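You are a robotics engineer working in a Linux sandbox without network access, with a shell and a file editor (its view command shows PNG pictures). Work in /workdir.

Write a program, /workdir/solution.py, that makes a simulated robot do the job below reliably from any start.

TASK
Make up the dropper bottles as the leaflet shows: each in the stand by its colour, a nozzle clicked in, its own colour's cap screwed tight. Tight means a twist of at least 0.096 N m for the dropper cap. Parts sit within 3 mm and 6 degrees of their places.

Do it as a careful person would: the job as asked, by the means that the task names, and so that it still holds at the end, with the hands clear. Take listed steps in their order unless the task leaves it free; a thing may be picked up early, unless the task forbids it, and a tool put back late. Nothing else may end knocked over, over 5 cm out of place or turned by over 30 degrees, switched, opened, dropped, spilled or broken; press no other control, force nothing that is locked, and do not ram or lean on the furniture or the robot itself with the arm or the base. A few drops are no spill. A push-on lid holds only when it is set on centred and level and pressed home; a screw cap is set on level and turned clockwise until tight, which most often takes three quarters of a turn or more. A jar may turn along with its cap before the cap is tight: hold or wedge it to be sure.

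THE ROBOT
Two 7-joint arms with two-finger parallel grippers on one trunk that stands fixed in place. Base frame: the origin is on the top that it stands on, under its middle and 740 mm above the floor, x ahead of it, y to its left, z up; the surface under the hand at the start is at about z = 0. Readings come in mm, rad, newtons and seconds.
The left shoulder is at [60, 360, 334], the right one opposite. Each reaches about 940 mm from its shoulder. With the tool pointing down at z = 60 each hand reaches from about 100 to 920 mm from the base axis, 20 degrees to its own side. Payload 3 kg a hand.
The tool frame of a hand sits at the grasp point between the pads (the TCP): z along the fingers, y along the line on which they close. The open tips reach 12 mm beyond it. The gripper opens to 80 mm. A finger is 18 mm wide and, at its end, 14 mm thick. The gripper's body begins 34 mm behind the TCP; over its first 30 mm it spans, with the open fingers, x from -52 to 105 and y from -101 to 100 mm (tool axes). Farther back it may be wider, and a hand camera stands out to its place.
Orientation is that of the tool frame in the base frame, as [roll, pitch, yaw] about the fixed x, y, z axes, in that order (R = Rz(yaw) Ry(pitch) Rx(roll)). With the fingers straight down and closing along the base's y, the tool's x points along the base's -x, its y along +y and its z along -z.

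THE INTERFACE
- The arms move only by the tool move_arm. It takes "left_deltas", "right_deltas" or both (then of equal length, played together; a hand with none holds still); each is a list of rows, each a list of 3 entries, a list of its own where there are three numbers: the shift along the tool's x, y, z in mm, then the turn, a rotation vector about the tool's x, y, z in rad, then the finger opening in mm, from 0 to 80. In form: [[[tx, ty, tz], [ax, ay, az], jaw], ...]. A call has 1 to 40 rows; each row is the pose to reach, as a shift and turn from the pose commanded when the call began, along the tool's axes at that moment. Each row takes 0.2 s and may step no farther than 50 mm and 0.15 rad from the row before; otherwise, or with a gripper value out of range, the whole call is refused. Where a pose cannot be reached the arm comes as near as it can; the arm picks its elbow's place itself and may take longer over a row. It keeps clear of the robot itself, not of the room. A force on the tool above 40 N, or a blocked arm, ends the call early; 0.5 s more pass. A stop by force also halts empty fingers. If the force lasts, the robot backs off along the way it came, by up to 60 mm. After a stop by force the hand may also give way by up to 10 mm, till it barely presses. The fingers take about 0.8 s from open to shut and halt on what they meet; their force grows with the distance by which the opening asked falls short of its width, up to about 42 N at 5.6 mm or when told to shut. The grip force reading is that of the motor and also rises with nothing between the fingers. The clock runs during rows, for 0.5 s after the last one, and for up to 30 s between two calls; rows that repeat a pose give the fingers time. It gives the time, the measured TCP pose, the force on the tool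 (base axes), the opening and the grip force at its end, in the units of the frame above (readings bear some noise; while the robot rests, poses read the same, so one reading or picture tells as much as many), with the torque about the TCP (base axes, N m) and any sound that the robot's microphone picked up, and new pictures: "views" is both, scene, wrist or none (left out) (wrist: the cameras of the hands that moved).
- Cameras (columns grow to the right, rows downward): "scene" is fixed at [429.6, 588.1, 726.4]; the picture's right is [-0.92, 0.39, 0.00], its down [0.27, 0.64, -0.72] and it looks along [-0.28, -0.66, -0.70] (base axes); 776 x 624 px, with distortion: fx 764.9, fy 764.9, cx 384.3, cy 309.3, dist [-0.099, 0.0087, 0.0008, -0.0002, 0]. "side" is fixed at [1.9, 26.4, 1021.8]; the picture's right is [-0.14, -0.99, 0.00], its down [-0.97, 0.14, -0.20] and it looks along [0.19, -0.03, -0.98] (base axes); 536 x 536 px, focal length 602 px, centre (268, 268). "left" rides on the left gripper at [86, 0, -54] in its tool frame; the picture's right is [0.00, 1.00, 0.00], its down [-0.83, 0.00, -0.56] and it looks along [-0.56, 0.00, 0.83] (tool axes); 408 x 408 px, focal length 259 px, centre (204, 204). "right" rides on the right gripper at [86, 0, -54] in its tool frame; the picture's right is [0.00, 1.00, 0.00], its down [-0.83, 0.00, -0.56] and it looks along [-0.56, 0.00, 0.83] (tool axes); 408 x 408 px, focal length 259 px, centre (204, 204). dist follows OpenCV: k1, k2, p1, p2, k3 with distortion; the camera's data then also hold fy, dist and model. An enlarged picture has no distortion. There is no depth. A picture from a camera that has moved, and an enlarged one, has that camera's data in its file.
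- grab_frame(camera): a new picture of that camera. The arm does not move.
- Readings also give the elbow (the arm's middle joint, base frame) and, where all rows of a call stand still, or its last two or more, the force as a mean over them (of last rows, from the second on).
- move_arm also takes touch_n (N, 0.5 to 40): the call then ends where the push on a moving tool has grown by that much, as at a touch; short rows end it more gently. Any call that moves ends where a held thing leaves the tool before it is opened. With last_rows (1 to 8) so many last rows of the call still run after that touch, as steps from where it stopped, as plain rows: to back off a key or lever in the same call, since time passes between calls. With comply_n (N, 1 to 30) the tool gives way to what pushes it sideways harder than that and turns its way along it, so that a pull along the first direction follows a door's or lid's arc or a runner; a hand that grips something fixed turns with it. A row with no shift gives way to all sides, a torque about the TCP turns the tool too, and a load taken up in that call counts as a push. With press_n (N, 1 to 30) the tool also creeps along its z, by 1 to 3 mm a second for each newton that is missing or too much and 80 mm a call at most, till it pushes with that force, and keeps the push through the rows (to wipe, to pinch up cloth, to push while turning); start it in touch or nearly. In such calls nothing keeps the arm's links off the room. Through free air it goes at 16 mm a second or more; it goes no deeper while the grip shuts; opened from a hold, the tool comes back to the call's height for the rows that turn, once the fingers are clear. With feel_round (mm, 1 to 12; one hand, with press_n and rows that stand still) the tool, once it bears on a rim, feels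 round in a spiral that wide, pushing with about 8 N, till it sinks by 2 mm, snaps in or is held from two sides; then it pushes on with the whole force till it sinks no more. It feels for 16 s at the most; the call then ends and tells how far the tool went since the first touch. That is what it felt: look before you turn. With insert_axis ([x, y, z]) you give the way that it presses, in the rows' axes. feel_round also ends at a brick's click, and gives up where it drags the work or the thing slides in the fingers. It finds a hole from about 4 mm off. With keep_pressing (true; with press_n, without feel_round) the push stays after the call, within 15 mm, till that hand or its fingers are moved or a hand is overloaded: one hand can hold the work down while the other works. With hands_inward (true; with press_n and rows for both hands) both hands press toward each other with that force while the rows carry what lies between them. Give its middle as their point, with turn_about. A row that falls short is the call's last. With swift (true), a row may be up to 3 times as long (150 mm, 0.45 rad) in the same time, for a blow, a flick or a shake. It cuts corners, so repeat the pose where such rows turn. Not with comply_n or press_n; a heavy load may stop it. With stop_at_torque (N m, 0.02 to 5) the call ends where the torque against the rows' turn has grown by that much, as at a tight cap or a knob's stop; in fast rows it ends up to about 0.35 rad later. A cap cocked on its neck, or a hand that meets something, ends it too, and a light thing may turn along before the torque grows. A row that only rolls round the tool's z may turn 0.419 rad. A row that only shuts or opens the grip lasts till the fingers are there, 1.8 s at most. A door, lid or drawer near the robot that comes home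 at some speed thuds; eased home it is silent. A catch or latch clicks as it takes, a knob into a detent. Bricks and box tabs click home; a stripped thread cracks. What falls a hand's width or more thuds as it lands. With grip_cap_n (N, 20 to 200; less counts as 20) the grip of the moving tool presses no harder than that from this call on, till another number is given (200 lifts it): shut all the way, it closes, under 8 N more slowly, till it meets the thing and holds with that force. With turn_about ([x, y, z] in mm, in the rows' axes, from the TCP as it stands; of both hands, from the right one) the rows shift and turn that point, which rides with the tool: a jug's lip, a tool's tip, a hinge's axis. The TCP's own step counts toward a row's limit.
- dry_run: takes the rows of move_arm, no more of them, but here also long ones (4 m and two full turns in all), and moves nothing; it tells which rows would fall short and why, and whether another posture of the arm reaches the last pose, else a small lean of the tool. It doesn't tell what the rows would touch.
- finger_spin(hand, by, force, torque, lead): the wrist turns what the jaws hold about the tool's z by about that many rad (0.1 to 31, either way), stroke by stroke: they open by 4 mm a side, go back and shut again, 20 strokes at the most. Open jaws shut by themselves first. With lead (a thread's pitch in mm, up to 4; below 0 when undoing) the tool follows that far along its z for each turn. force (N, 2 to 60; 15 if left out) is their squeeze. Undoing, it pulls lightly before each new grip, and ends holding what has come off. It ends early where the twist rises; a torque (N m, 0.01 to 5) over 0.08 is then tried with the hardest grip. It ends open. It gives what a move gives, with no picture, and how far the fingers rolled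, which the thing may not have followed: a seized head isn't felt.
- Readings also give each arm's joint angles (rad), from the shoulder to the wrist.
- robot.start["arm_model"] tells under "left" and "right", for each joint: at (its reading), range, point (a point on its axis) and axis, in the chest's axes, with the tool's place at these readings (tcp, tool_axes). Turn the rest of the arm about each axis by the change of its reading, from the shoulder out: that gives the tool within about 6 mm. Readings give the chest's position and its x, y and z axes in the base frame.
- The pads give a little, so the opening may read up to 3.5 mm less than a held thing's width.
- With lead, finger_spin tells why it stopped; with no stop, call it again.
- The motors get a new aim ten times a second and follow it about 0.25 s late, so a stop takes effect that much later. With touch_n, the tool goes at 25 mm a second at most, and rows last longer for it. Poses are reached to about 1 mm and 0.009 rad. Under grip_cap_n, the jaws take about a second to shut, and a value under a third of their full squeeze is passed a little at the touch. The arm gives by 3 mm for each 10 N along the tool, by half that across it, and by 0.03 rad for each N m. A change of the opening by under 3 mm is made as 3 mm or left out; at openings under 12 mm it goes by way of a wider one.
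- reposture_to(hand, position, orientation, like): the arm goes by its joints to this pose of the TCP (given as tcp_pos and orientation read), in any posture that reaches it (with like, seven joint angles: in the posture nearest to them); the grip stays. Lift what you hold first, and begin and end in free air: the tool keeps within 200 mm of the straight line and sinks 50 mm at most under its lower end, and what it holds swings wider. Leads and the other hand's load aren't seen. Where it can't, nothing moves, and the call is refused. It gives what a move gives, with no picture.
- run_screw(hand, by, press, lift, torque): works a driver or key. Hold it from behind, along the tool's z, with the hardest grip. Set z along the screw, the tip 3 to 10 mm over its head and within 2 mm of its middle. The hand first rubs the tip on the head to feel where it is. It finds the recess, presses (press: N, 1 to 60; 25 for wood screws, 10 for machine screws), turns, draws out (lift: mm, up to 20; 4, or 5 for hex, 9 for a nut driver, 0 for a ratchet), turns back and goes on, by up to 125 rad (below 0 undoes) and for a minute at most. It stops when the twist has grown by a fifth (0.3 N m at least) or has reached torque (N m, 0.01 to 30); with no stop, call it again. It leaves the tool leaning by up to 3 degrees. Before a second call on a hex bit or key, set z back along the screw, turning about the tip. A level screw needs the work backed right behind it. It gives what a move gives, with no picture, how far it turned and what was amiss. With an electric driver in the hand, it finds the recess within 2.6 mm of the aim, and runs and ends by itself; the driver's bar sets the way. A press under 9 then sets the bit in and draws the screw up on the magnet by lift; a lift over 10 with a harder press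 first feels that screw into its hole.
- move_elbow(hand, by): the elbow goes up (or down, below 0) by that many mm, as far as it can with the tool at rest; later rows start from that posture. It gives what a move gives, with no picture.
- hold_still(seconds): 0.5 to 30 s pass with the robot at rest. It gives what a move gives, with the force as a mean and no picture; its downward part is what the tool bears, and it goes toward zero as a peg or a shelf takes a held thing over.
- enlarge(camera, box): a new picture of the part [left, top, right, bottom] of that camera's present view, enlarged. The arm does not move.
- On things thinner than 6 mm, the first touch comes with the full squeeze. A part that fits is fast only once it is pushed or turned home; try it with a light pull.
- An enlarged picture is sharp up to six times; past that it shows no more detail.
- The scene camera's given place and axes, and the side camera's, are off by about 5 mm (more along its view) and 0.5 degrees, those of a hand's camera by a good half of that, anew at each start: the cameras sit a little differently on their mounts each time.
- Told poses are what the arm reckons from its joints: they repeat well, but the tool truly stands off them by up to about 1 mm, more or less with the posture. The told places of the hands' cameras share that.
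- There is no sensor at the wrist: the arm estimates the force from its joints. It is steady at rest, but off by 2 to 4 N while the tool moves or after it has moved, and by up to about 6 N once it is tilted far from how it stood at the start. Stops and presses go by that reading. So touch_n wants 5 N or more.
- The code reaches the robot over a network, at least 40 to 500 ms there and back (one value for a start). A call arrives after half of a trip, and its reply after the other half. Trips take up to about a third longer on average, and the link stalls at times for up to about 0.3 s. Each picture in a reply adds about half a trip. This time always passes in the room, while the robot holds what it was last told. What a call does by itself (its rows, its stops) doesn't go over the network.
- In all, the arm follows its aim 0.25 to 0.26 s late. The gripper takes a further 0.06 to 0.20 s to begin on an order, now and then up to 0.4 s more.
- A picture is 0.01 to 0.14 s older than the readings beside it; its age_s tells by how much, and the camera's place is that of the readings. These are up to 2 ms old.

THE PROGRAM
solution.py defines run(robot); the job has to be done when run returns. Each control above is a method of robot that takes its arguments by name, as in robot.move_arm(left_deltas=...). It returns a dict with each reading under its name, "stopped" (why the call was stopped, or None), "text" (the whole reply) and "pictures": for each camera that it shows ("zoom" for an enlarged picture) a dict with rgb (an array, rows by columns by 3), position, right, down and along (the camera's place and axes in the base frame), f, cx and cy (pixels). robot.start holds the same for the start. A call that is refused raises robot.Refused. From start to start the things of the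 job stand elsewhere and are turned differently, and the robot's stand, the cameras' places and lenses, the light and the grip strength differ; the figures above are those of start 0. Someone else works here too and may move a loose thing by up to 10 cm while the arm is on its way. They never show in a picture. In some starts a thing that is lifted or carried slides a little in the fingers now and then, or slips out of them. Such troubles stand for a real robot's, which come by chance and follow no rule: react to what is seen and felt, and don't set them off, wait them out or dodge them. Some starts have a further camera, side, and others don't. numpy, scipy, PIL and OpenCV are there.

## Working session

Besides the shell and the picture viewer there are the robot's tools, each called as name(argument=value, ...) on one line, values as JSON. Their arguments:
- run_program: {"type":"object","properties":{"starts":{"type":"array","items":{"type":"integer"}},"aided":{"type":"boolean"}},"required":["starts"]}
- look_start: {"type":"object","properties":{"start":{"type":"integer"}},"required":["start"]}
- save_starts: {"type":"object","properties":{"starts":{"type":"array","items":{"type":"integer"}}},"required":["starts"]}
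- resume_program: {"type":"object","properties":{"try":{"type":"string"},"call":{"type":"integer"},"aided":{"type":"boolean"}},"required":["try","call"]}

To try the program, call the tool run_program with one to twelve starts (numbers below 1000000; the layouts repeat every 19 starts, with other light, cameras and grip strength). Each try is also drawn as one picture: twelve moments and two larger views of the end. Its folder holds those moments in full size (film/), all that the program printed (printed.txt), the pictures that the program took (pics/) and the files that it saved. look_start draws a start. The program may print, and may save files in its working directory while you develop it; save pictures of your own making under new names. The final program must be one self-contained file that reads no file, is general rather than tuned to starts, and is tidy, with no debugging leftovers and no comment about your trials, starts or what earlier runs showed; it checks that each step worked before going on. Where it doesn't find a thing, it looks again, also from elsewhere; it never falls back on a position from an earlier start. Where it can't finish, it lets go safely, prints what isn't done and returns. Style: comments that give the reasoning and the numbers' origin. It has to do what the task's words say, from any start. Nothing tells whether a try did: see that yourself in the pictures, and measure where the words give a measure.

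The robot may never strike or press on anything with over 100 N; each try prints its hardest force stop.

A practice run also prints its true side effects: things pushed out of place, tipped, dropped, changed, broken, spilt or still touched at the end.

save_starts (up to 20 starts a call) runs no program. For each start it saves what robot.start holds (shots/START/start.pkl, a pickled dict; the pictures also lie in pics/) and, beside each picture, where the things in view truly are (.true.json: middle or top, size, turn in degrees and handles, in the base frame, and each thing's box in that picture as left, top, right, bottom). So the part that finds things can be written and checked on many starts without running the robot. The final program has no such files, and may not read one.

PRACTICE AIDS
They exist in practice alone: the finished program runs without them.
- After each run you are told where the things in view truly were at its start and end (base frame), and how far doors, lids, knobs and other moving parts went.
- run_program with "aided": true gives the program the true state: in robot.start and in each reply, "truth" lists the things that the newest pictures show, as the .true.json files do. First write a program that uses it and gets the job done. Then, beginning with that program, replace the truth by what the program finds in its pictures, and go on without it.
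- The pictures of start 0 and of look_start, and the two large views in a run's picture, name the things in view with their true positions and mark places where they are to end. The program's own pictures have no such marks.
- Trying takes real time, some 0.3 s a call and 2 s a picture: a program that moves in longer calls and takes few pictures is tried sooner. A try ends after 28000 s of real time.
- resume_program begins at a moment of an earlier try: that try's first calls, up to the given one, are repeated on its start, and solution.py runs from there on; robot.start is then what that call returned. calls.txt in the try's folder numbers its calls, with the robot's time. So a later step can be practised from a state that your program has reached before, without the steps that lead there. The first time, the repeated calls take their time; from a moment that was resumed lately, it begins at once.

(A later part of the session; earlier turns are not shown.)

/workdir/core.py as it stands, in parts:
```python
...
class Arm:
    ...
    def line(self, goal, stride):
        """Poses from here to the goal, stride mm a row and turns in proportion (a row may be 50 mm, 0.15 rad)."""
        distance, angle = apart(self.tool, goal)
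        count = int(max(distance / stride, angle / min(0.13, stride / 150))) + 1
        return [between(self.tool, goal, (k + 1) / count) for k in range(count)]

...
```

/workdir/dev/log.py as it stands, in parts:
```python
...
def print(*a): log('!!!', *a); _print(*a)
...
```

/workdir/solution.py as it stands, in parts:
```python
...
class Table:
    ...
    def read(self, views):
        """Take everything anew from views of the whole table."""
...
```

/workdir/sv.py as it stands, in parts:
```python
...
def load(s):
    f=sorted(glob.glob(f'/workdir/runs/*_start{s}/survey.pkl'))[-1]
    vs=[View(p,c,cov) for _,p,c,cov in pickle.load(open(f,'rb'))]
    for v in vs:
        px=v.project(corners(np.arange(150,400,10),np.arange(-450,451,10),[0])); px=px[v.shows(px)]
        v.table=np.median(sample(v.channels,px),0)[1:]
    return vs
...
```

View /workdir/runs/068_start105/film.png

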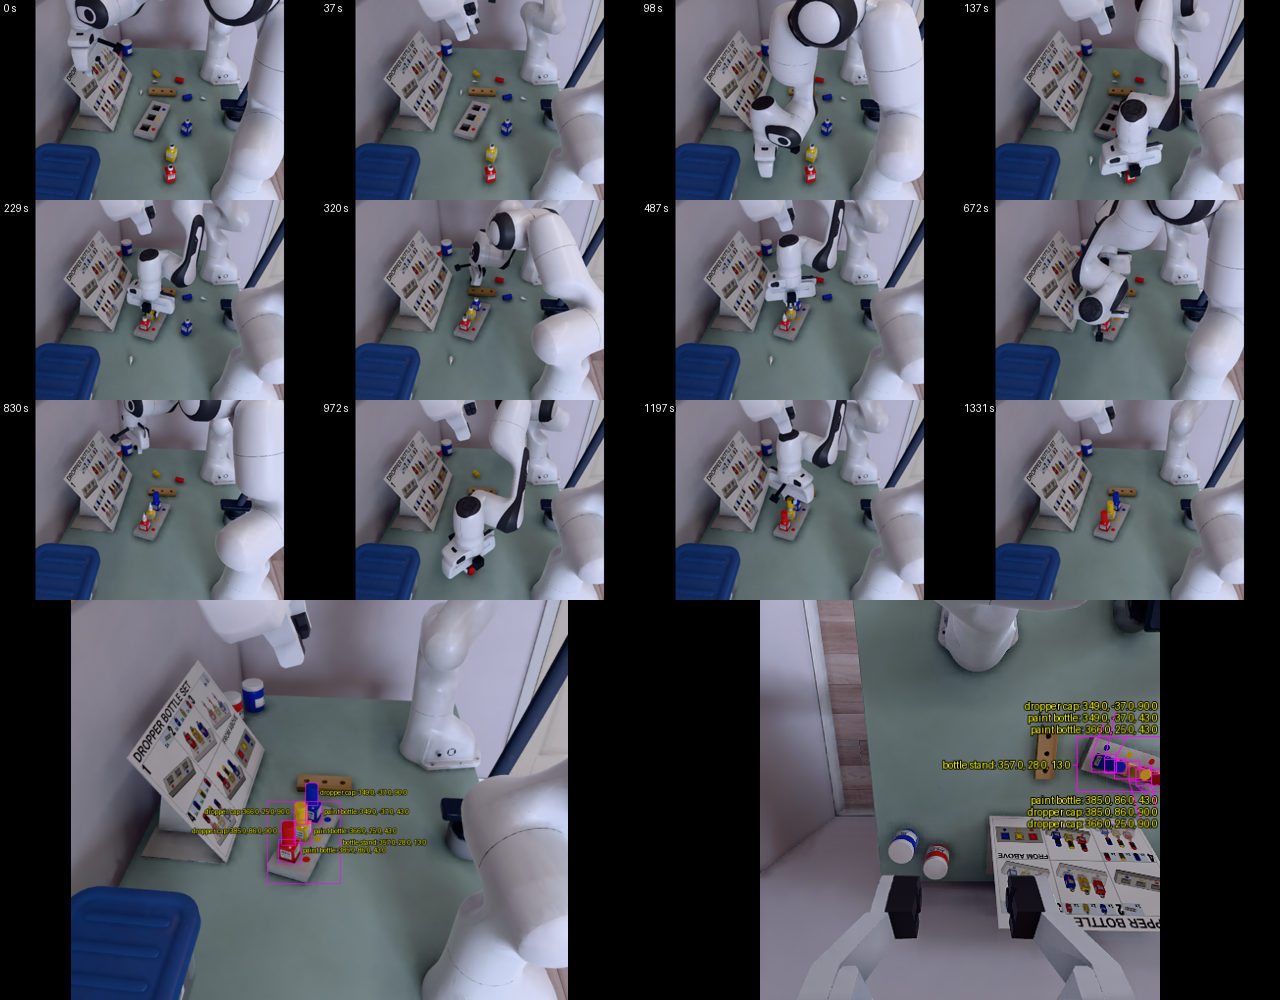

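```bash
cd /workdir && for s in 103 105; do echo "=== $s"; python - <<EOF
import re
L=[l.split() for l in open('runs/068_start$s/calls.txt')]
short={'move_arm':'m','reposture_to':'R','hold_still':'h','enlarge':'e','grab_frame':'g','dry_run':'d'}
s=''.join(short.get(l[3],'?') for l in L)
for i in range(0,len(s),100): print('%4d %7s'%(i+1,L[i][1]), s[i:i+100])
EOF
ls runs/068_start$s/pics | grep -E "scene.png|side.png" | tr '\n' ' '; echo; done
```

```text
=== 103
   1     1.9 mRmRRmhemheemhgeeeeeeeeeRmhgeeeeeeeeeRRmhemheemhgeeeeeeeeeRmhgeeeeeeeeeRRmhemhemhemhemhmhmhmhRRRmhmm
 101   131.9 hmheRRmhmhemhemhemhmhmhmhmhmhmhmhmmheeemhmhmhmmhmhmheRmhmhemhemhemhmhmhmhmhmmhmhmmmmmheeemmmmmmhmhmh
 201   305.5 eRRmhmhemhemhemhmhmhmhmmmmmmheeemhmhmhmmhmhmmhmhmmhmhmheRmhmhemhemhemhmhmhmhmhmhmhmhmhmhmmmheeemhmhm
 301   470.7 hmmhmmhmheRRmhmhemhemhemhmhmhmhmmhmhmhRRRmhRmhemhemhemhmhmhmhmmRRRheemhemhmhmhmhmhmhmhmhmhmhmhmhmmhm
 401   620.9 heRRmhmhemhemhemhmhmhmhmhmhmmhmhRmhRmhemhemhemhmhmhmhmmhmhmhmhmmRRRheemhmhemhmhmhmhmhmhmhmhmhmhmhmmh
 501   765.1 mheRRmhemhemhemhemhmhmhmhmhRRheemhemhmhmhmhmhmhmhmhmhmhmmhmheRmhmhemhemhemhmhmhmhRRmhRmhemhemhemhmhm
 601   905.7 hmhmhmhmhmhmmRRRRheemmRRRmhmmhmheRRmhgeeeeeeeeeRmhgeeeeeeeeeRRmhgeeeeeeeeeRmhgeeeeeeeeeRRmhmhemhemhe
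 701  1037.2 mhmhmhmhmhmhmhmhRRRheemhmhmhmhmmhmmhmhemmhmhmmmmmhemmhmhmhmmmmmmhemmhmhmhmhmhmmmhmmmmhemmhmhmhmhmmhm
 801  1205.8 hmmmmhemheRRmhmhemhemhemhmhmhmhmhmhmhRRmhRmhemhemhemhmhmhmhmmhmhmhmmRRRRheemhmmhmmhmhemmhmhmmmmmhemm
 901  1374.5 hmhmhmmmmmmhemmhmhmhmhmmhmmmhmmmmmhemmhmhmhmhmmhmhmmmmmmhemheRRmhmhemhemhemhmhmhmhmhmhmhRRRmhRmhemhe
1001  1557.1 mhemhmhmhmhmhmhmhmhmmhmhmmRRRRheemhmhmhmmhmmhmhemmhmhmhmmmmhemmhmhmhmhmmhmmmmhemmhmhmmmhmmmmhemmhmhm
1101  1720.6 hmmmmmhemheR
000_scene.png 000_side.png 
=== 105
   1     1.2 mRmRRmhemheemhgeeeeeeeeeRmhgeeeeeeeeeRRmhemheemhgeeeeeeeeeRmhgeeeeeeeeeRRmhemhemhemhemhmhmhmhmmhmhmh
 101    87.6 mhRRRmhmmhmheRRRRRmmhmhemhemhemhmhmhmhmhmhmhmhmmmheeemhmmhmmhmheRmhmhemhemhemhmhmhmhmhmhmmhmhmmmmhee
 201   221.2 emhmmhmhmheRmhmhemhemhemhmhmhmhmhmhmmmheeemhmmhmhmmhmhmhmheRRmhmhemhemhemhmhmhmhmhRRRmhRmhemhemhemhm
 301   348.1 hmhmhmhmmhmhmmRRRheemhemhmhmhmhmhmhmhmhmhmhmhmhmmhmheRRmhmhemhemhemhmhmhmhRRRmhRmhemhemhemhmhmhmhmhm
 401   464.2 mhmhmmRRRheemhmhmhemhmhmhmhmhmhmhmhmhmhmhmmhmheRRRmhmhemhemhemhmhmhmhmhmhmmhmhRRRmhRmhemhemhemhmhmhm
 501   576.2 hmhmmRRheemhemhmhmhmhmhmhmhmhmhmhmhmhmmhmheRRRmhmhemhemhemhmhmhmhmhmhRRRRmhRmhemhemhemhmhmhmhmmRRRRh
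 601   701.1 eemhmhmhmmhmhmhemmhmhmmmmmhemmhmhmhmhmmmmhemmhmhmmhmmmhemmhmhmhmhmmhmhmmmmhemheRRRRmmhmhemhemhemhmhm
 701   851.1 hmhRRmhRmhemhemhemhmhmhmhmhmhmhmmRRRRheemmRRmhmhmheRRmhgeeeeeeeeeRmhgeeeeeeeeeRRmhgeeeeeeeeeRmhgeeee
 801   945.0 eeeeeRRmhmhemhemhemhmhmhmhRRRheemhmmhmmhmhemmhmhmmmmmhemmhmhmhmhmmhmmmmmhemmhmhmhmhmmmhmmmmmhemmhmhm
 901  1085.0 hmhmhmhmmmmhemheRRmhmhemhemhemhmhmhmhmhmhmmhmhRmhRRmhemhemhemhmhmhmhmmRRRRheemhmhmhmmhmhmmhmhmmhmhem
1001  1214.1 mhmhmhmhmhmmmmmhemmhmhmmmmmmhemmhmhmhmmmhmmmmhemmhmhmhmhmmhmhmmmmhemheR
000_scene.png 000_side.png 
```

```bash
cd /workdir && grep -n -i -E "open\(|imwrite|imread|pickle|truth|debug|trial|todo|fixme|np\.save|np\.load|start [0-9]|earlier run" solution.py; echo "---imports"; grep -n -E "^(import|from) " solution.py; echo "---prints"; grep -n "print(" solution.py; python -c "import ast;ast.parse(open('solution.py').read());print('parses')"; sed -n 1,45p solution.py
```

```text
---imports
5:import contextlib
6:import copy
7:import itertools
8:from collections import Counter, namedtuple
10:import cv2
11:import numpy as np
12:from scipy.optimize import least_squares
13:from scipy.spatial.transform import Rotation
---prints
2187:                print(f'{change}; planning anew')
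2202:            print(f'{setback}; looking again')
2208:            print(setback)
2210:    print('Not done: ' + ', '.join(left) if left else 'All three bottles are made up.')
parses
"""Make up three dropper bottles: bottles into the stand, nozzles clicked in, caps screwed tight.

Lengths are in mm, angles in rad, forces in N. A pose is a 4 x 4 matrix in the base frame.
"""
import contextlib
import copy
import itertools
from collections import Counter, namedtuple

import cv2
import numpy as np
from scipy.optimize import least_squares
from scipy.spatial.transform import Rotation


class Trouble(Exception):
    """A step did not work; the caller may look again and retry."""


class Changed(Trouble):
    """The plan will not do, but nothing on the table has been disturbed."""


class Stopped(Trouble):
    """An arm has met something."""


def first(entry):
    return entry[0]


# ---------------------------------------------------------------- geometry

X, Y, Z = np.eye(3)


def unit(vector):
    return vector / np.linalg.norm(vector)


def shift(x=0., y=0., z=0.):
    place = np.eye(4)
    place[:3, 3] = x, y, z
    return place
```

```bash
cd /workdir && sed -n 610,634p runs/068_start103/calls.txt | tr '\n' ';'; echo; sed -n 730,752p runs/068_start105/calls.txt | tr '\n' ';'; echo; ls runs/068_start103/pics | wc -l; ls runs/068_start103/pics | grep png | tr '\n' ' ' | cut -c1-3000; echo; grep -n -E "^(HOVER|ENTRY|TOUCH)" solution.py; sed -n 745,850p solution.py
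```

```text
610 917.5 s move_arm;611 918.9 s hold_still;612 920.5 s move_arm;613 922.3 s move_arm;614 926.5 s reposture_to;615 928.1 s reposture_to;616 931.8 s reposture_to;617 933.1 s reposture_to;618 934.4 s hold_still;619 934.8 s enlarge;620 935.5 s enlarge;621 938.7 s move_arm;622 940.2 s move_arm;623 942.0 s reposture_to;624 948.9 s reposture_to;625 950.4 s reposture_to;626 954.8 s move_arm;627 956.1 s hold_still;628 957.2 s move_arm;629 958.6 s move_arm;630 960.0 s hold_still;631 962.0 s move_arm;632 963.4 s hold_still;633 963.7 s enlarge;634 967.6 s reposture_to;
730 886.0 s move_arm;731 887.1 s hold_still;732 888.6 s move_arm;733 890.4 s move_arm;734 894.3 s reposture_to;735 895.7 s reposture_to;736 899.2 s reposture_to;737 900.3 s reposture_to;738 901.4 s hold_still;739 901.4 s enlarge;740 901.8 s enlarge;741 903.5 s move_arm;742 904.5 s move_arm;743 907.4 s reposture_to;744 908.6 s reposture_to;745 913.3 s move_arm;746 914.4 s hold_still;747 915.4 s move_arm;748 916.5 s hold_still;749 918.3 s move_arm;750 919.4 s hold_still;751 919.5 s enlarge;752 922.9 s reposture_to;
398
000_left.png 000_right.png 000_scene.png 000_side.png 010_zoom.png 013_zoom.png 015_zoom.png 018_left.png 019_zoom.png 020_zoom.png 021_zoom.png 023_zoom.png 024_zoom.png 025_zoom.png 026_zoom.png 027_zoom.png 028_zoom.png 033_left.png 034_zoom.png 035_zoom.png 036_zoom.png 037_zoom.png 038_zoom.png 040_zoom.png 041_zoom.png 042_zoom.png 043_zoom.png 049_zoom.png 053_zoom.png 054_zoom.png 057_right.png 059_zoom.png 060_zoom.png 061_zoom.png 062_zoom.png 063_zoom.png 064_zoom.png 065_zoom.png 066_zoom.png 067_zoom.png 072_right.png 073_zoom.png 074_zoom.png 075_zoom.png 076_zoom.png 077_zoom.png 079_zoom.png 080_zoom.png 081_zoom.png 082_zoom.png 088_zoom.png 092_zoom.png 096_zoom.png 099_zoom.png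 1020_zoom.png 1023_zoom.png 1031_zoom.png 1034_zoom.png 1037_zoom.png 1060_zoom.png 1063_zoom.png 1066_zoom.png 1096_zoom.png 1097_zoom.png 1112_zoom.png 1125_zoom.png 1144_zoom.png 1159_zoom.png 1173_zoom.png 1176_zoom.png 123_zoom.png 132_zoom.png 135_zoom.png 139_zoom.png 162_zoom.png 163_zoom.png 164_zoom.png 180_zoom.png 187_zoom.png 190_zoom.png 193_zoom.png 218_zoom.png 219_zoom.png 220_zoom.png 234_zoom.png 242_zoom.png 245_zoom.png 248_zoom.png 266_zoom.png 267_zoom.png 268_zoom.png 294_zoom.png 300_zoom.png 304_zoom.png 307_zoom.png 333_zoom.png 334_zoom.png 335_zoom.png 351_zoom.png 359_zoom.png 362_zoom.png 365_zoom.png 390_zoom.png 394_zoom.png 397_zoom.png 413_zoom.png 414_zoom.png 417_zoom.png 448_zoom.png 455_zoom.png 458_zoom.png 462_zoom.png 487_zoom.png 490_zoom.png 493_zoom.png 518_zoom.png 519_zoom.png 524_zoom.png 553_zoom.png 558_zoom.png 561_zoom.png 564_zoom.png 567_zoom.png 582_zoom.png 583_zoom.png 586_zoom.png 613_zoom.png 619_zoom.png 622_zoom.png 625_zoom.png 642_zoom.png 645_zoom.png 648_zoom.png 673_zoom.png 674_zoom.png 687_zoom.png 692_left.png 693_zoom.png 694_zoom.png 695_zoom.png 696_zoom.png 697_zoom.png 698_zoom.png 699_zoom.png 700_zoom.png 701_zoom.png 706_left.png 707_zoom.png 708_zoom.png 709_zoom.png 710_zoom.png 711_zoom.png 712_zoom.png 713_zoom.png 714_zoom.png 715_zoom.png 720_right.png 721_zoom.png 722_zoom.png 723_zoom.png 724_zoom.png 725_zoom.png 726_zoom.png 727_zoom.png 728_zoom.png 729_zoom.png 733_right.png 734_zoom.png 735_zoom.png 736_zoom.png 737_zoom.png 738_zoom.png 739_zoom.png 740_zoom.png 741_zoom.png 742_zoom.png 749_zoom.png 752_zoom.png 756_zoom.png 777_zoom.png 778_zoom.png 796_zoom.png 808_zoom.png 823_zoom.png 845_zoom.png 866_zoom.png 869_zoom.png 876_zoom.png 879_zoom.png 882_zoom.png 905_zoom.png 908_zoom.png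 911_zoom.png 934_zoom.png 935_zoom.png 946_zoom.png 959_zoom.png 974_zoom.png 998_zoom.png 

1232:HOVER = {'bottle': 70., 'nozzle': 35., 'cap': 60.}
1233:ENTRY = {'bottle': 27., 'nozzle': 13., 'cap': 17.}
1537:TOUCH = 10.         # N: well over the 2 to 4 N by which the force reading drifts
    def call(self, control, **arguments):
        width = self.opening
        try:
            reply = getattr(self.robot, control)(**arguments)
        except self.robot.Refused as refusal:
            raise Changed(f'the {self.name} arm refuses: {refusal}') from None
        self.readings.update(reply)
        self.still = control == 'hold_still'
        self.sounds += ''.join(line for line in reply['text'].split('\n') if line.startswith('heard'))
        if self.load and (self.opening < 3 or 'left the tool' in (reply['stopped'] or '')):
            # A part falls faster than the fingers close. They catch it again only if it has landed, so it is let go.
            part, self.load = self.load[0], None
            self.grip(width + 10)
            self.exit = self.tool @ shift(z=-50)
            raise Trouble(f'the {part} slipped out of the {self.name} hand')
        return reply

    def rest(self):
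        if not self.still:
            self.call('hold_still', seconds=0.5)

    def step(self, steps, **options):
        """One row for each step from the pose last commanded, which under a force is not the pose reached."""
        rows = [[step[:3, 3].tolist(), rotation_of(step).tolist(), float(self.jaw)] for step in steps]
        return self.call('move_arm', **{self.name + '_deltas': rows}, **options)

    def play(self, poses, **options):
        return self.step(inverse(self.tool) @ np.asarray(poses), **options)

    def line(self, goal, stride):
        """Poses from here to the goal, stride mm a row and turns in proportion (a row may be 50 mm, 0.15 rad)."""
        distance, angle = apart(self.tool, goal)
        count = int(max(distance / stride, angle / min(0.13, stride / 150))) + 1
        return [between(self.tool, goal, (k + 1) / count) for k in range(count)]

    def follow(self, poses, **options):
        """Go through the poses. Trouble if the arm is stopped or falls short."""
        for start in range(0, len(poses), 20):
            reply = self.play(poses[start:start + 20], **options)
            if reply['stopped']:
                raise Stopped(f'the {self.name} arm was stopped: {reply["stopped"]}')
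        distance, angle = apart(self.tool, poses[-1])
        if distance > 12 or angle > 0.08:
            raise Changed(f'the {self.name} arm fell short by {distance:.0f} mm and {angle:.2f} rad')

    def move(self, goal, stride=30., **options):
        self.follow(self.line(goal, stride), **options)

    def settle(self, goal, **options):
        """Go to the goal and take out what the joints' friction leaves, by halves since they move in jerks."""
        self.move(goal, 20, **options)
        for _ in range(4):
            self.rest()
            distance, angle = apart(self.tool, goal)
            if distance < 0.55 and angle < 0.008:
                return
            self.move(between(self.tool, goal, 0.5 if distance < 2 else 1))
        distance, angle = apart(self.tool, goal)
        if distance > 1.5 or angle > 0.03:
            raise Trouble(f'the {self.name} arm cannot get to its place')

    def roll(self, angle):
        """Roll about the tool's z, for which a row may turn 0.419 rad."""
        count = int(abs(angle) / 0.35) + 1
        if self.step([turn(Z * angle * (k + 1) / count) for k in range(count)])['stopped']:
            raise Stopped(f'the {self.name} hand was stopped as it rolled')

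    def withdraw(self):
        if self.exit is not None:
            goal, self.exit = self.exit, None
            self.move(goal, 15)

    def grip(self, opening, force=200):
        self.jaw = opening
        self.step([shift()], grip_cap_n=force)
        self.rest()

    def repose(self, joints):
        """Go by the joints to the last of these postures; in halves, if the robot will not do it in one.

        Near the other arm it may refuse even a short way. Then rows do it, in which it moves its elbow aside.
        """
        tools = self.chain.forward(joints)[0]
        try:
            reply = self.call('reposture_to', hand=self.name, like=joints[-1].tolist(),
                              position=tools[-1, :3, 3].tolist(),
                              orientation=Rotation.from_matrix(tools[-1, :3, :3]).as_euler('xyz').tolist())
        except Changed:
            if len(joints) < 12:
                self.follow(self.line(tools[0], 30) + list(tools[1:]))
            else:
                for half in np.array_split(joints, 2):
                    self.repose(half)
            return
        if reply['stopped']:
            raise Stopped(f'the {self.name} arm was stopped: {reply["stopped"]}')

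    def fingers(self):
        """The two fingers as convex pieces in the base frame, a little enlarged."""
        inner = self.opening / 2
        pieces = [np.r_[corners((-9.3, 9.3), (inner - 1, inner + 14.5), (-6, 10.5)),
                        corners((-7, 7), (inner - 1, inner + 14), [11.7])],
                  np.r_[corners((-9.3, 9.3), (inner + 7, inner + 15.5), [-5]),
                        corners((-11, 11), (inner + 1, inner + 27), [PALM])]]
        return [carry(self.tool, piece * (1, side, 1)) for piece in pieces for side in (-1, 1)]
```

```bash
cd /workdir && ls runs/068_start105/pics | grep png | sort -n | tr '\n' ' ' | cut -c1500-4000; echo; cat runs/068_start103/pics/673_zoom.json | head -c 900; echo; python - <<'EOF'
import cv2, numpy as np, glob, os, re
def near(run):
    fs=sorted(glob.glob(f'runs/{run}/pics/*.png'), key=lambda f:int(os.path.basename(f).split('_')[0]))
    idx=[i for i,f in enumerate(fs) if f.endswith('_left.png') and int(os.path.basename(f).split('_')[0])>200][0]
    return fs[idx-4:idx]
rows=[]
for run in ('068_start103','068_start105'):
    fs=near(run); print(fs)
    rows.append(np.hstack([cv2.resize(cv2.imread(f),(400,400)) for f in fs]))
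cv2.imwrite('v/touch.png',np.vstack(rows))
EOF
```

```text
682_zoom.png 698_zoom.png 711_zoom.png 732_zoom.png 735_zoom.png 750_zoom.png 753_zoom.png 756_zoom.png 772_zoom.png 775_zoom.png 778_zoom.png 801_zoom.png 802_zoom.png 813_zoom.png 819_left.png 820_zoom.png 821_zoom.png 822_zoom.png 823_zoom.png 824_zoom.png 825_zoom.png 826_zoom.png 827_zoom.png 828_zoom.png 832_left.png 833_zoom.png 834_zoom.png 835_zoom.png 836_zoom.png 837_zoom.png 838_zoom.png 839_zoom.png 840_zoom.png 841_zoom.png 846_right.png 847_zoom.png 848_zoom.png 849_zoom.png 850_zoom.png 851_zoom.png 852_zoom.png 853_zoom.png 854_zoom.png 855_zoom.png 859_right.png 860_zoom.png 861_zoom.png 862_zoom.png 863_zoom.png 864_zoom.png 865_zoom.png 866_zoom.png 867_zoom.png 868_zoom.png 875_zoom.png 878_zoom.png 881_zoom.png 895_zoom.png 896_zoom.png 907_zoom.png 919_zoom.png 939_zoom.png 959_zoom.png 979_zoom.png 982_zoom.png 989_zoom.png 992_zoom.png 995_zoom.png 1021_zoom.png 1024_zoom.png 1027_zoom.png 1043_zoom.png 1044_zoom.png 1067_zoom.png 1085_zoom.png 1098_zoom.png 1116_zoom.png 1136_zoom.png 1139_zoom.png 

{"position": [379.2, 218.4, 224.7], "right": [0.9081, -0.4188, -0.0004], "down": [-0.3461, -0.7509, 0.5624], "along": [-0.2359, -0.5105, -0.8269], "f": 1287.6, "cx": 214.0, "cy": 233.9, "age_s": 0.074}
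['runs/068_start103/pics/648_zoom.png', 'runs/068_start103/pics/673_zoom.png', 'runs/068_start103/pics/674_zoom.png', 'runs/068_start103/pics/687_zoom.png']
['runs/068_start105/pics/778_zoom.png', 'runs/068_start105/pics/801_zoom.png', 'runs/068_start105/pics/802_zoom.png', 'runs/068_start105/pics/813_zoom.png']
```

View /workdir/v/touch.png

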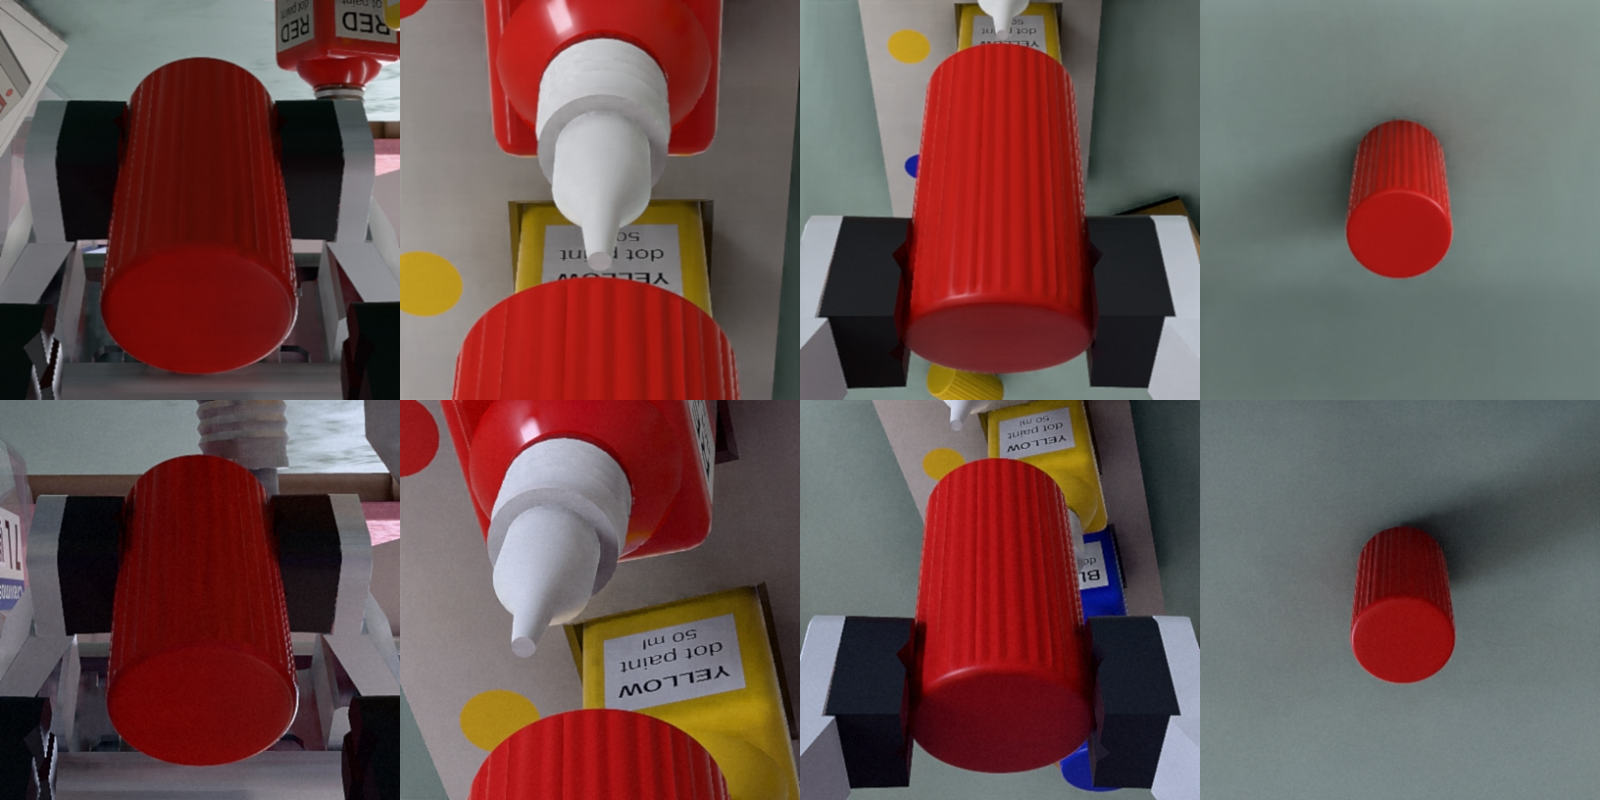

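```bash
cd /workdir && cat > /tmp/hover.py <<'EOF'
import json, glob, os, numpy as np
def tool(f):
    c=json.load(open(f)); r,d,a=(np.array(c[k]) for k in ('right','down','along'))
    s,k=0.5624,0.8269
    x=-k*d-s*a; z=-s*d+k*a
    return np.array(c['position'])-86*x+54*z, z, x
for run in ('068_start103','068_start105'):
    fs=sorted(glob.glob(f'runs/{run}/pics/*_zoom.json'), key=lambda f:int(os.path.basename(f).split('_')[0]))
    last=None
    print(run)
    for f in fs:
        p,z,x=tool(f)
        if z[2]<-0.995 and 95<p[2]<185 and (last is None or np.linalg.norm(p-last)>0.3) and int(os.path.basename(f).split('_')[0])>600:
            print('  ',os.path.basename(f), p.round(1), z.round(3), x.round(2))
        last=p
EOF
python /tmp/hover.py; grep -n -A28 "def measure_seat" solution.py; grep -n -A32 "def look_at_seat" solution.py; grep -n -A25 "def seating" solution.py; grep -n -A22 "def travel" solution.py
```

```text
068_start103
   613_zoom.json [292.   26.  129.8] [-0.003 -0.005 -1.   ] [ 0.41  0.91 -0.01]
   619_zoom.json [ 544.2 -235.9  105.7] [ 0.004  0.002 -1.   ] [-0.21  0.98  0.  ]
   673_zoom.json [343.2 140.3 170.7] [-0.  0. -1.] [0.42 0.91 0.  ]
   687_zoom.json [340.1 360.7 127.6] [-0. -0. -1.] [-1.    0.01  0.  ]
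   749_zoom.json [338.7 360.  131.8] [ 0.     0.006 -1.   ] [-0.87 -0.5  -0.  ]
   777_zoom.json [344.3 141.9 170.3] [-0.002 -0.001 -1.   ] [ 0.41  0.91 -0.  ]
   796_zoom.json [344.6 141.5 117.6] [ 0.006 -0.003 -1.   ] [0.4  0.91 0.  ]
   808_zoom.json [344.3 141.2 113.3] [-0.007  0.005 -1.   ] [-0.55  0.83  0.01]
   823_zoom.json [344.3 141.7 109.9] [ 0.004  0.002 -1.   ] [-0.57  0.82 -0.  ]
   845_zoom.json [344.5 142.1 109.9] [ 0.008  0.001 -1.   ] [-0.68  0.74 -0.  ]
   866_zoom.json [345.7 142.8 109.9] [-0.003 -0.002 -1.   ] [ 0.99  0.1  -0.  ]
   869_zoom.json [344.2 141.6 170.3] [ 0.001  0.001 -1.   ] [0.41 0.91 0.  ]
   876_zoom.json [ 183.4 -162.9  106.4] [ 0.001 -0.005 -1.   ] [ 0.3  -0.96  0.  ]
   934_zoom.json [317.9  83.4 171. ] [-0.001 -0.001 -1.   ] [ 0.41  0.91 -0.  ]
   946_zoom.json [319.3  82.7 117.3] [ 0.003 -0.007 -1.   ] [ 0.41  0.91 -0.  ]
   959_zoom.json [318.5  83.  113.2] [ 0.002 -0.004 -1.   ] [-0.55  0.84 -0.  ]
   974_zoom.json [320.   83.6 112.1] [-0.001  0.003 -1.   ] [-0.64  0.77  0.  ]
   998_zoom.json [319.5  83.7 109.6] [ 0.006  0.001 -1.   ] [-0.65  0.76 -0.  ]
   1020_zoom.json [319.8  84.4 109.1] [ 0.024  0.002 -1.   ] [0.96 0.29 0.02]
   1023_zoom.json [319.8  82.6 170.2] [-0.008  0.004 -1.   ] [0.41 0.91 0.  ]
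   1031_zoom.json [ 392.6 -213.1  105.8] [ 0.005 -0.001 -1.   ] [ 0.17 -0.98  0.  ]
   1096_zoom.json [292.   25.  171.1] [-0.001 -0.002 -1.   ] [ 0.41  0.91 -0.  ]
   1112_zoom.json [292.9  25.  118.6] [ 0.005  0.004 -1.   ] [0.41 0.91 0.01]
   1125_zoom.json [294.   26.6 114.7] [-0.002 -0.004 -1.   ] [-0.7   0.71 -0.  ]
   1144_zoom.json [292.4  24.2 111.1] [ 0.004  0.003 -1.   ] [-0.71  0.7  -0.  ]
   1159_zoom.json [292.3  26.1 110.3] [ 0.007  0.003 -1.   ] [-0.76  0.65 -0.  ]
   1173_zoom.json [292.2  25.6 109.5] [ 0.02   0.001 -1.   ] [0.99 0.14 0.02]
   1176_zoom.json [293.1  25.3 170.9] [ 0.001 -0.002 -1.   ] [ 0.41  0.91 -0.  ]
068_start105
   601_zoom.json [ 197.3 -141.3  106.6] [ 0.002  0.001 -1.   ] [-0.91 -0.41 -0.  ]
   654_zoom.json [348.5 -36.  170.4] [-0.     0.002 -1.   ] [0.72 0.69 0.  ]
   670_zoom.json [349.3 -38.  117.5] [-0.001  0.    -1.   ] [ 0.72  0.69 -0.  ]
   682_zoom.json [348.  -38.5 114.9] [ 0.001  0.002 -1.   ] [-0.58  0.81  0.  ]
   698_zoom.json [348.3 -36.1 112.1] [-0.001 -0.003 -1.   ] [-0.62  0.78 -0.  ]
   711_zoom.json [348.8 -36.6 110.6] [ 0.008  0.002 -1.   ] [-0.64  0.77 -0.  ]
   732_zoom.json [349.1 -35.8 109.8] [ 0.006 -0.007 -1.   ] [ 1.   -0.07  0.01]
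   735_zoom.json [349.1 -37.7 171. ] [-0.001  0.002 -1.   ] [0.72 0.69 0.  ]
   750_zoom.json [ 256.  -281.7  105.9] [ 0.     0.002 -1.   ] [ 0.95 -0.32 -0.  ]
   801_zoom.json [383.6  87.2 170.4] [-0.001  0.    -1.   ] [ 0.51  0.86 -0.  ]
   813_zoom.json [340.9 280.4 131.6] [ 0.003 -0.    -1.   ] [ 1. -0.  0.]
   875_zoom.json [340.5 280.2 132.5] [-0.    -0.003 -1.   ] [ 0.71 -0.71  0.  ]
   895_zoom.json [385.8  86.6 170.9] [-0.     0.002 -1.   ] [0.52 0.85 0.  ]
   907_zoom.json [384.2  85.  119.9] [ 0.006 -0.003 -1.   ] [0.51 0.86 0.  ]
   919_zoom.json [385.1  87.  115.2] [ 0.004  0.003 -1.   ] [-0.48  0.88  0.  ]
   939_zoom.json [384.4  86.3 111.7] [-0.003  0.004 -1.   ] [-0.55  0.84  0.  ]
   959_zoom.json [385.6  87.3 110.1] [ 0.003  0.007 -1.   ] [-0.57  0.82  0.  ]
   979_zoom.json [385.8  86.9 110.1] [ 0.012  0.004 -1.   ] [0.95 0.31 0.01]
   982_zoom.json [385.3  85.5 172.5] [-0.005  0.002 -1.   ] [ 0.52  0.85 -0.  ]
   989_zoom.json [ 380.1 -336.2  106.2] [-0.003  0.008 -1.   ] [ 0.63 -0.77 -0.01]
   1043_zoom.json [368.1  25.5 170.8] [-0.002 -0.003 -1.   ] [ 0.52  0.85 -0.  ]
   1067_zoom.json [366.5  25.7 117. ] [-0.005 -0.001 -1.   ] [ 0.52  0.86 -0.  ]
   1085_zoom.json [367.   26.5 114.1] [ 0.002  0.004 -1.   ] [-0.49  0.87  0.  ]
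   1098_zoom.json [366.2  26.1 112.6] [ 0.004  0.005 -1.   ] [-0.55  0.83  0.  ]
   1116_zoom.json [367.2  26.4 110.3] [ 0.003 -0.001 -1.   ] [-0.61  0.79 -0.  ]
   1136_zoom.json [368.5  25.4 109.9] [ 0.008 -0.003 -1.   ] [0.97 0.25 0.01]
   1139_zoom.json [367.1  25.9 170.4] [ 0.002 -0.003 -1.   ] [ 0.52  0.85 -0.  ]
1703:    def measure_seat(self, arm, kind, colour):
1704-        """Where a part has to go: by the stand for a bottle, else by the bottle's neck or its nozzle."""
1705-        seat, stand = self.table.seat(kind, colour), self.table.stand
1706-        if kind == 'bottle':
1707-            views = [arm.look(stand.middle, 125), arm.look(seat[:3, 3] + (0, 0, STAND_HEIGHT), 50)]
1708-            place, blocks = stand.place, blocks_of(self.table.things(stand) + [arm.held])
1709-            for reach in (7, 3):
1710-                place, match = fit(views, STAND, place, FLAT, reach, blocks)
1711-            if match < 0.4:
1712-                raise Trouble('the stand is no longer where it was')
1713-            stand.place = place
1714-            return self.table.seat(kind, colour)
1715-        below = STEPS[STEPS.index(kind) - 1]
1716-        place = self.look_at_seat(arm, below, colour, self.table.seat(below, colour), 3, 0)
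1717-        if place is None:
1718-            raise Trouble(f'the {colour} {below} is no longer in its place')
1719-        return shift(*place[:2, 3] - seat[:2, 3]) @ seat
1720-
1721-    def look_at_seat(self, arm, kind, colour, seat, aside, over, cocked=False):
1722-        """The pose of a part that may be so far beside and over its seat; None if it does not show there.
1723-
1724-        A part that has fallen on the neck may sit there cocked by about 0.3 rad; that has to match better.
1725-        A nozzle's plug has play, so even when it is home it may lean by 0.04 rad or so.
1726-        """
1727-        shape, play = NECK if kind == 'bottle' else SHAPES[kind], 0.04 * (kind == 'nozzle')
1728-        blocks = blocks_of(self.table.things(colour) + ([arm.held] if arm.load else []))
1729-        if kind == 'nozzle':
1730-            blocks.append(post(seat, NECK_RADIUS, -20, 0))
1731-        view = arm.look(carry(seat, shape.middle + Z * over / 2), shape.radius + 8 + over / 2)
1721:    def look_at_seat(self, arm, kind, colour, seat, aside, over, cocked=False):
1722-        """The pose of a part that may be so far beside and over its seat; None if it does not show there.
1723-
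1724-        A part that has fallen on the neck may sit there cocked by about 0.3 rad; that has to match better.
1725-        A nozzle's plug has play, so even when it is home it may lean by 0.04 rad or so.
1726-        """
1727-        shape, play = NECK if kind == 'bottle' else SHAPES[kind], 0.04 * (kind == 'nozzle')
1728-        blocks = blocks_of(self.table.things(colour) + ([arm.held] if arm.load else []))
1729-        if kind == 'nozzle':
1730-            blocks.append(post(seat, NECK_RADIUS, -20, 0))
1731-        view = arm.look(carry(seat, shape.middle + Z * over / 2), shape.radius + 8 + over / 2)
1732-        # Rims and steps give edges that lie close behind each other in the picture, so several starts are tried.
1733-        starts = [(shift(*view.camera[:2, :2] @ (right, ahead), z) @ seat, 0)
1734-                  for right, ahead, z in corners((0, -2, 2), (0, -2, 2), range(0, over + 1, 4))]
1735-        if cocked:
1736-            mouth = shift(*seat[:2, 3], MOUTH)
1737-            starts += [(mouth @ turn(0.27 * heading(angle)) @ shift(z=z) @ inverse(mouth) @ seat, 0.1)
1738-                       for angle in np.arange(8) * np.pi / 4 for z in (5, 10)]
1739-        best = 0, None
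1740-        for start, tilt in starts:
1741-            place, match = fit([view], shape, start, (aside, aside, over, *[max(tilt, play)] * 2, 0), 3, blocks)
1742-            best = max(best, (match - tilt - abs(place[2, 3] - seat[2, 3]) / 200, place), key=first)
1743-        # An empty pocket has edges that may pass for a neck, so the shoulder has to show the colour too.
1744-        empty = kind == 'bottle' and tints([view], carry(seat, ring(13, 60)))[COLOURS.index(colour)] < 0.2
1745-        return best[1] if best[0] > 0.38 and not empty else None
1746-
1747-    def look_at_cap(self, arm, colour):
1748-        """The pose of the cap between the open fingers; None unless it stands upright and clear of both pads."""
1749-        upright, gap = arm.tool @ inverse(top_hold('cap')), arm.opening / 2 - CAP_RADIUS
1750-        view = arm.look(upright[:3, 3], CAP.radius + 14)
1751-        blocks = blocks_of(self.table.things(colour)) + finger_blocks(arm.tool, arm.opening)
1752-        best = 0, None
1753-        for z, y in itertools.product((0, -4, 4), (0, -gap, gap)):      # it may hang on a pad and tip the bottle
1780:    def seating(self, arm, kind, hold, colour):
1781-        blocks = self.table.filled(kind).blocks(colour) + self.idle(arm)
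1782-        return way_to_seat(arm, kind, hold, self.table.seat(kind, colour), blocks)
1783-
1784-    def direct(self, part, table):
1785-        """The best way to put a part in without setting it down between: cost, way and colour; or None."""
1786-        best = np.inf, None, None
1787-        ways = self.ways(part, DIRECT, table)
1788-        for colour in self.table.takers(part):
1789-            for way in ways:
1790-                if way.cost + 1 > best[0]:
1791-                    break
1792-                fitter, hold = ((way.arm, way.grasp.hold) if way.grasp.use == 'fit' else
1793-                                (self.other(way.arm), top_hold(part.kind)))
1794-                best = min(best, (way.cost + self.seating(fitter, part.kind, hold, colour)[0], way, colour), key=first)
1795-        return best if best[0] < np.inf else None
1796-
1797-    def advance(self):
1798-        """Do the next thing. Parts in tight spots are moved out first, before more is built up beside them."""
1799-        table = self.table
1800-        kind = STEPS[min(table.stage.values())]
1801-        for part in table.parts:
1802-            if not self.direct(part, table.filled(part.kind)) and (self.relocate(part) or self.unseat(part)):
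1803-                return
1804-        due = [part for part in table.parts if part.kind == kind]
1805-        if not due:
1567:    def travel(self, arm, goal):
1568-        if np.abs(goal - arm.joints).max() < 0.05:
1569-            return
1570-        other = self.other(arm)
1571-        blocks = self.table.blocks() + other.blocks(other.joints) + (other.held.blocks() if other.load else [])
1572-        legs, level = route(arm, goal, blocks)
1573-        for joints, tools in legs:
1574-            arm.trail.append(joints)
1575-            try:
1576-                arm.follow(tools) if level else arm.repose(joints)
1577-            except Stopped:     # something unseen is there: go back, and keep away from now on
1578-                self.table.bumps.append(post(arm.tool, 5, -5, 5))
1579-                arm.follow(tools[np.abs(joints - arm.joints).sum(1).argmin()::-1])
1580-                raise
1581-
1582-    def park(self, arm):
1583-        """If no way home is free from here, an empty hand goes back along the way it came until one is."""
1584-        for joints in arm.trail[::-1] + [None]:
1585-            try:
1586-                self.travel(arm, arm.home)
1587-                break
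1588-            except Changed:
1589-                if arm.load or joints is None:
```

```bash
cd /workdir && python - <<'EOF'
import cv2, numpy as np, glob, os, json
def tool(f):
    c=json.load(open(f)); r,d,a=(np.array(c[k]) for k in ('right','down','along'))
    s,k=0.5624,0.8269
    x=-k*d-s*a; z=-s*d+k*a
    return np.array(c['position'])-86*x+54*z, z, x
rows=[]
for run,xy,stop,again in (('068_start103',(344.4,141.7),673,777),('068_start105',(385,86),801,895)):
    fs=sorted(glob.glob(f'runs/{run}/pics/*_zoom.json'), key=lambda f:int(os.path.basename(f).split('_')[0]))
    over=[f for f in fs if np.linalg.norm(tool(f)[0][:2]-xy)<6 and int(os.path.basename(f).split('_')[0])<stop]
    print(run,[os.path.basename(f) for f in over])
    pick=[over[-1]]+[f'runs/{run}/pics/{n}_zoom.json' for n in (stop,again)]
    tiles=[]
    for f in pick:
        c=json.load(open(f)); im=cv2.imread(f.replace('.json','.png'))
        R=np.array([c['right'],c['down'],c['along']])
        pts=[]
        for z in (60,110):
            q=R@(np.array([*xy,z])-c['position']); pts.append((int(c['cx']+c['f']*q[0]/q[2]),int(c['cy']+c['f']*q[1]/q[2])))
        cv2.line(im,*pts,(0,255,0),1)
        im=cv2.resize(im,(450,450)); cv2.putText(im,run[-3:]+' '+os.path.basename(f)[:3],(5,20),0,0.6,(0,255,255),2)
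        tiles.append(im)
    rows.append(np.hstack(tiles))
cv2.imwrite('v/touch2.png',np.vstack(rows))
EOF
```

```text
068_start103 ['333_zoom.json', '334_zoom.json', '335_zoom.json', '351_zoom.json', '413_zoom.json', '414_zoom.json', '417_zoom.json', '448_zoom.json']
068_start105 ['177_zoom.json', '178_zoom.json', '179_zoom.json', '191_zoom.json', '359_zoom.json', '360_zoom.json', '363_zoom.json', '395_zoom.json']
```

View /workdir/v/touch2.png

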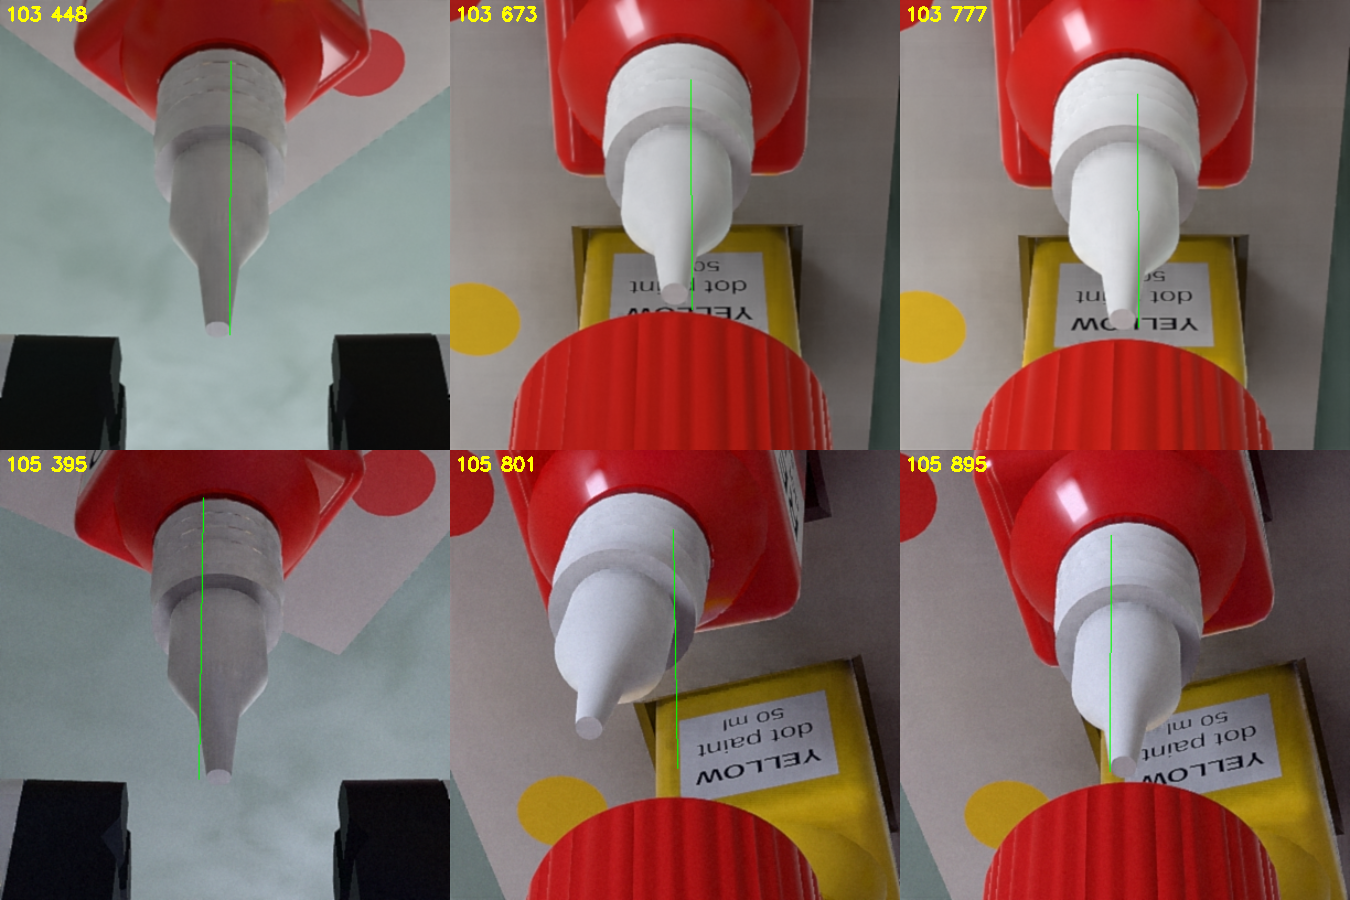

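```bash
cd /workdir && python - <<'EOF'
import cv2, numpy as np, glob, os, json
run,xy='068_start105',(385,86)
fs=sorted(glob.glob(f'runs/{run}/pics/*.json'), key=lambda f:int(os.path.basename(f).split('_')[0]))
tiles=[]
for f in fs:
    n=int(os.path.basename(f).split('_')[0])
    if not 395<=n<=896: continue
    c=json.load(open(f)); im=cv2.imread(f.replace('.json','.png'))
    R=np.array([c['right'],c['down'],c['along']])
    pts=[];ok=0
    for z in (20,60,85,110):
        q=R@(np.array([*xy,z])-c['position'])
        p=(int(c['cx']+c['f']*q[0]/q[2]),int(c['cy']+c['f']*q[1]/q[2]))
        ok+= q[2]>0 and 0<=p[0]<im.shape[1] and 0<=p[1]<im.shape[0]
        pts.append(p)
    if ok<1: continue
    cv2.line(im,pts[0],pts[-1],(0,255,0),1)
    im=cv2.resize(im,(320,320)); cv2.putText(im,os.path.basename(f)[:-5],(5,20),0,0.6,(0,255,255),2)
    tiles.append(im)
print(len(tiles))
while len(tiles)%5: tiles.append(np.zeros_like(tiles[0]))
cv2.imwrite('v/touch3.png',np.vstack([np.hstack(tiles[i:i+5]) for i in range(0,len(tiles),5)]))
EOF
ls runs/068_start105/film
```

```text
20
00_0s.png
01_37s.png
02_98s.png
03_137s.png
04_229s.png
05_320s.png
06_487s.png
07_672s.png
08_830s.png
09_972s.png
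10_1197s.png
11_1331s.png
```

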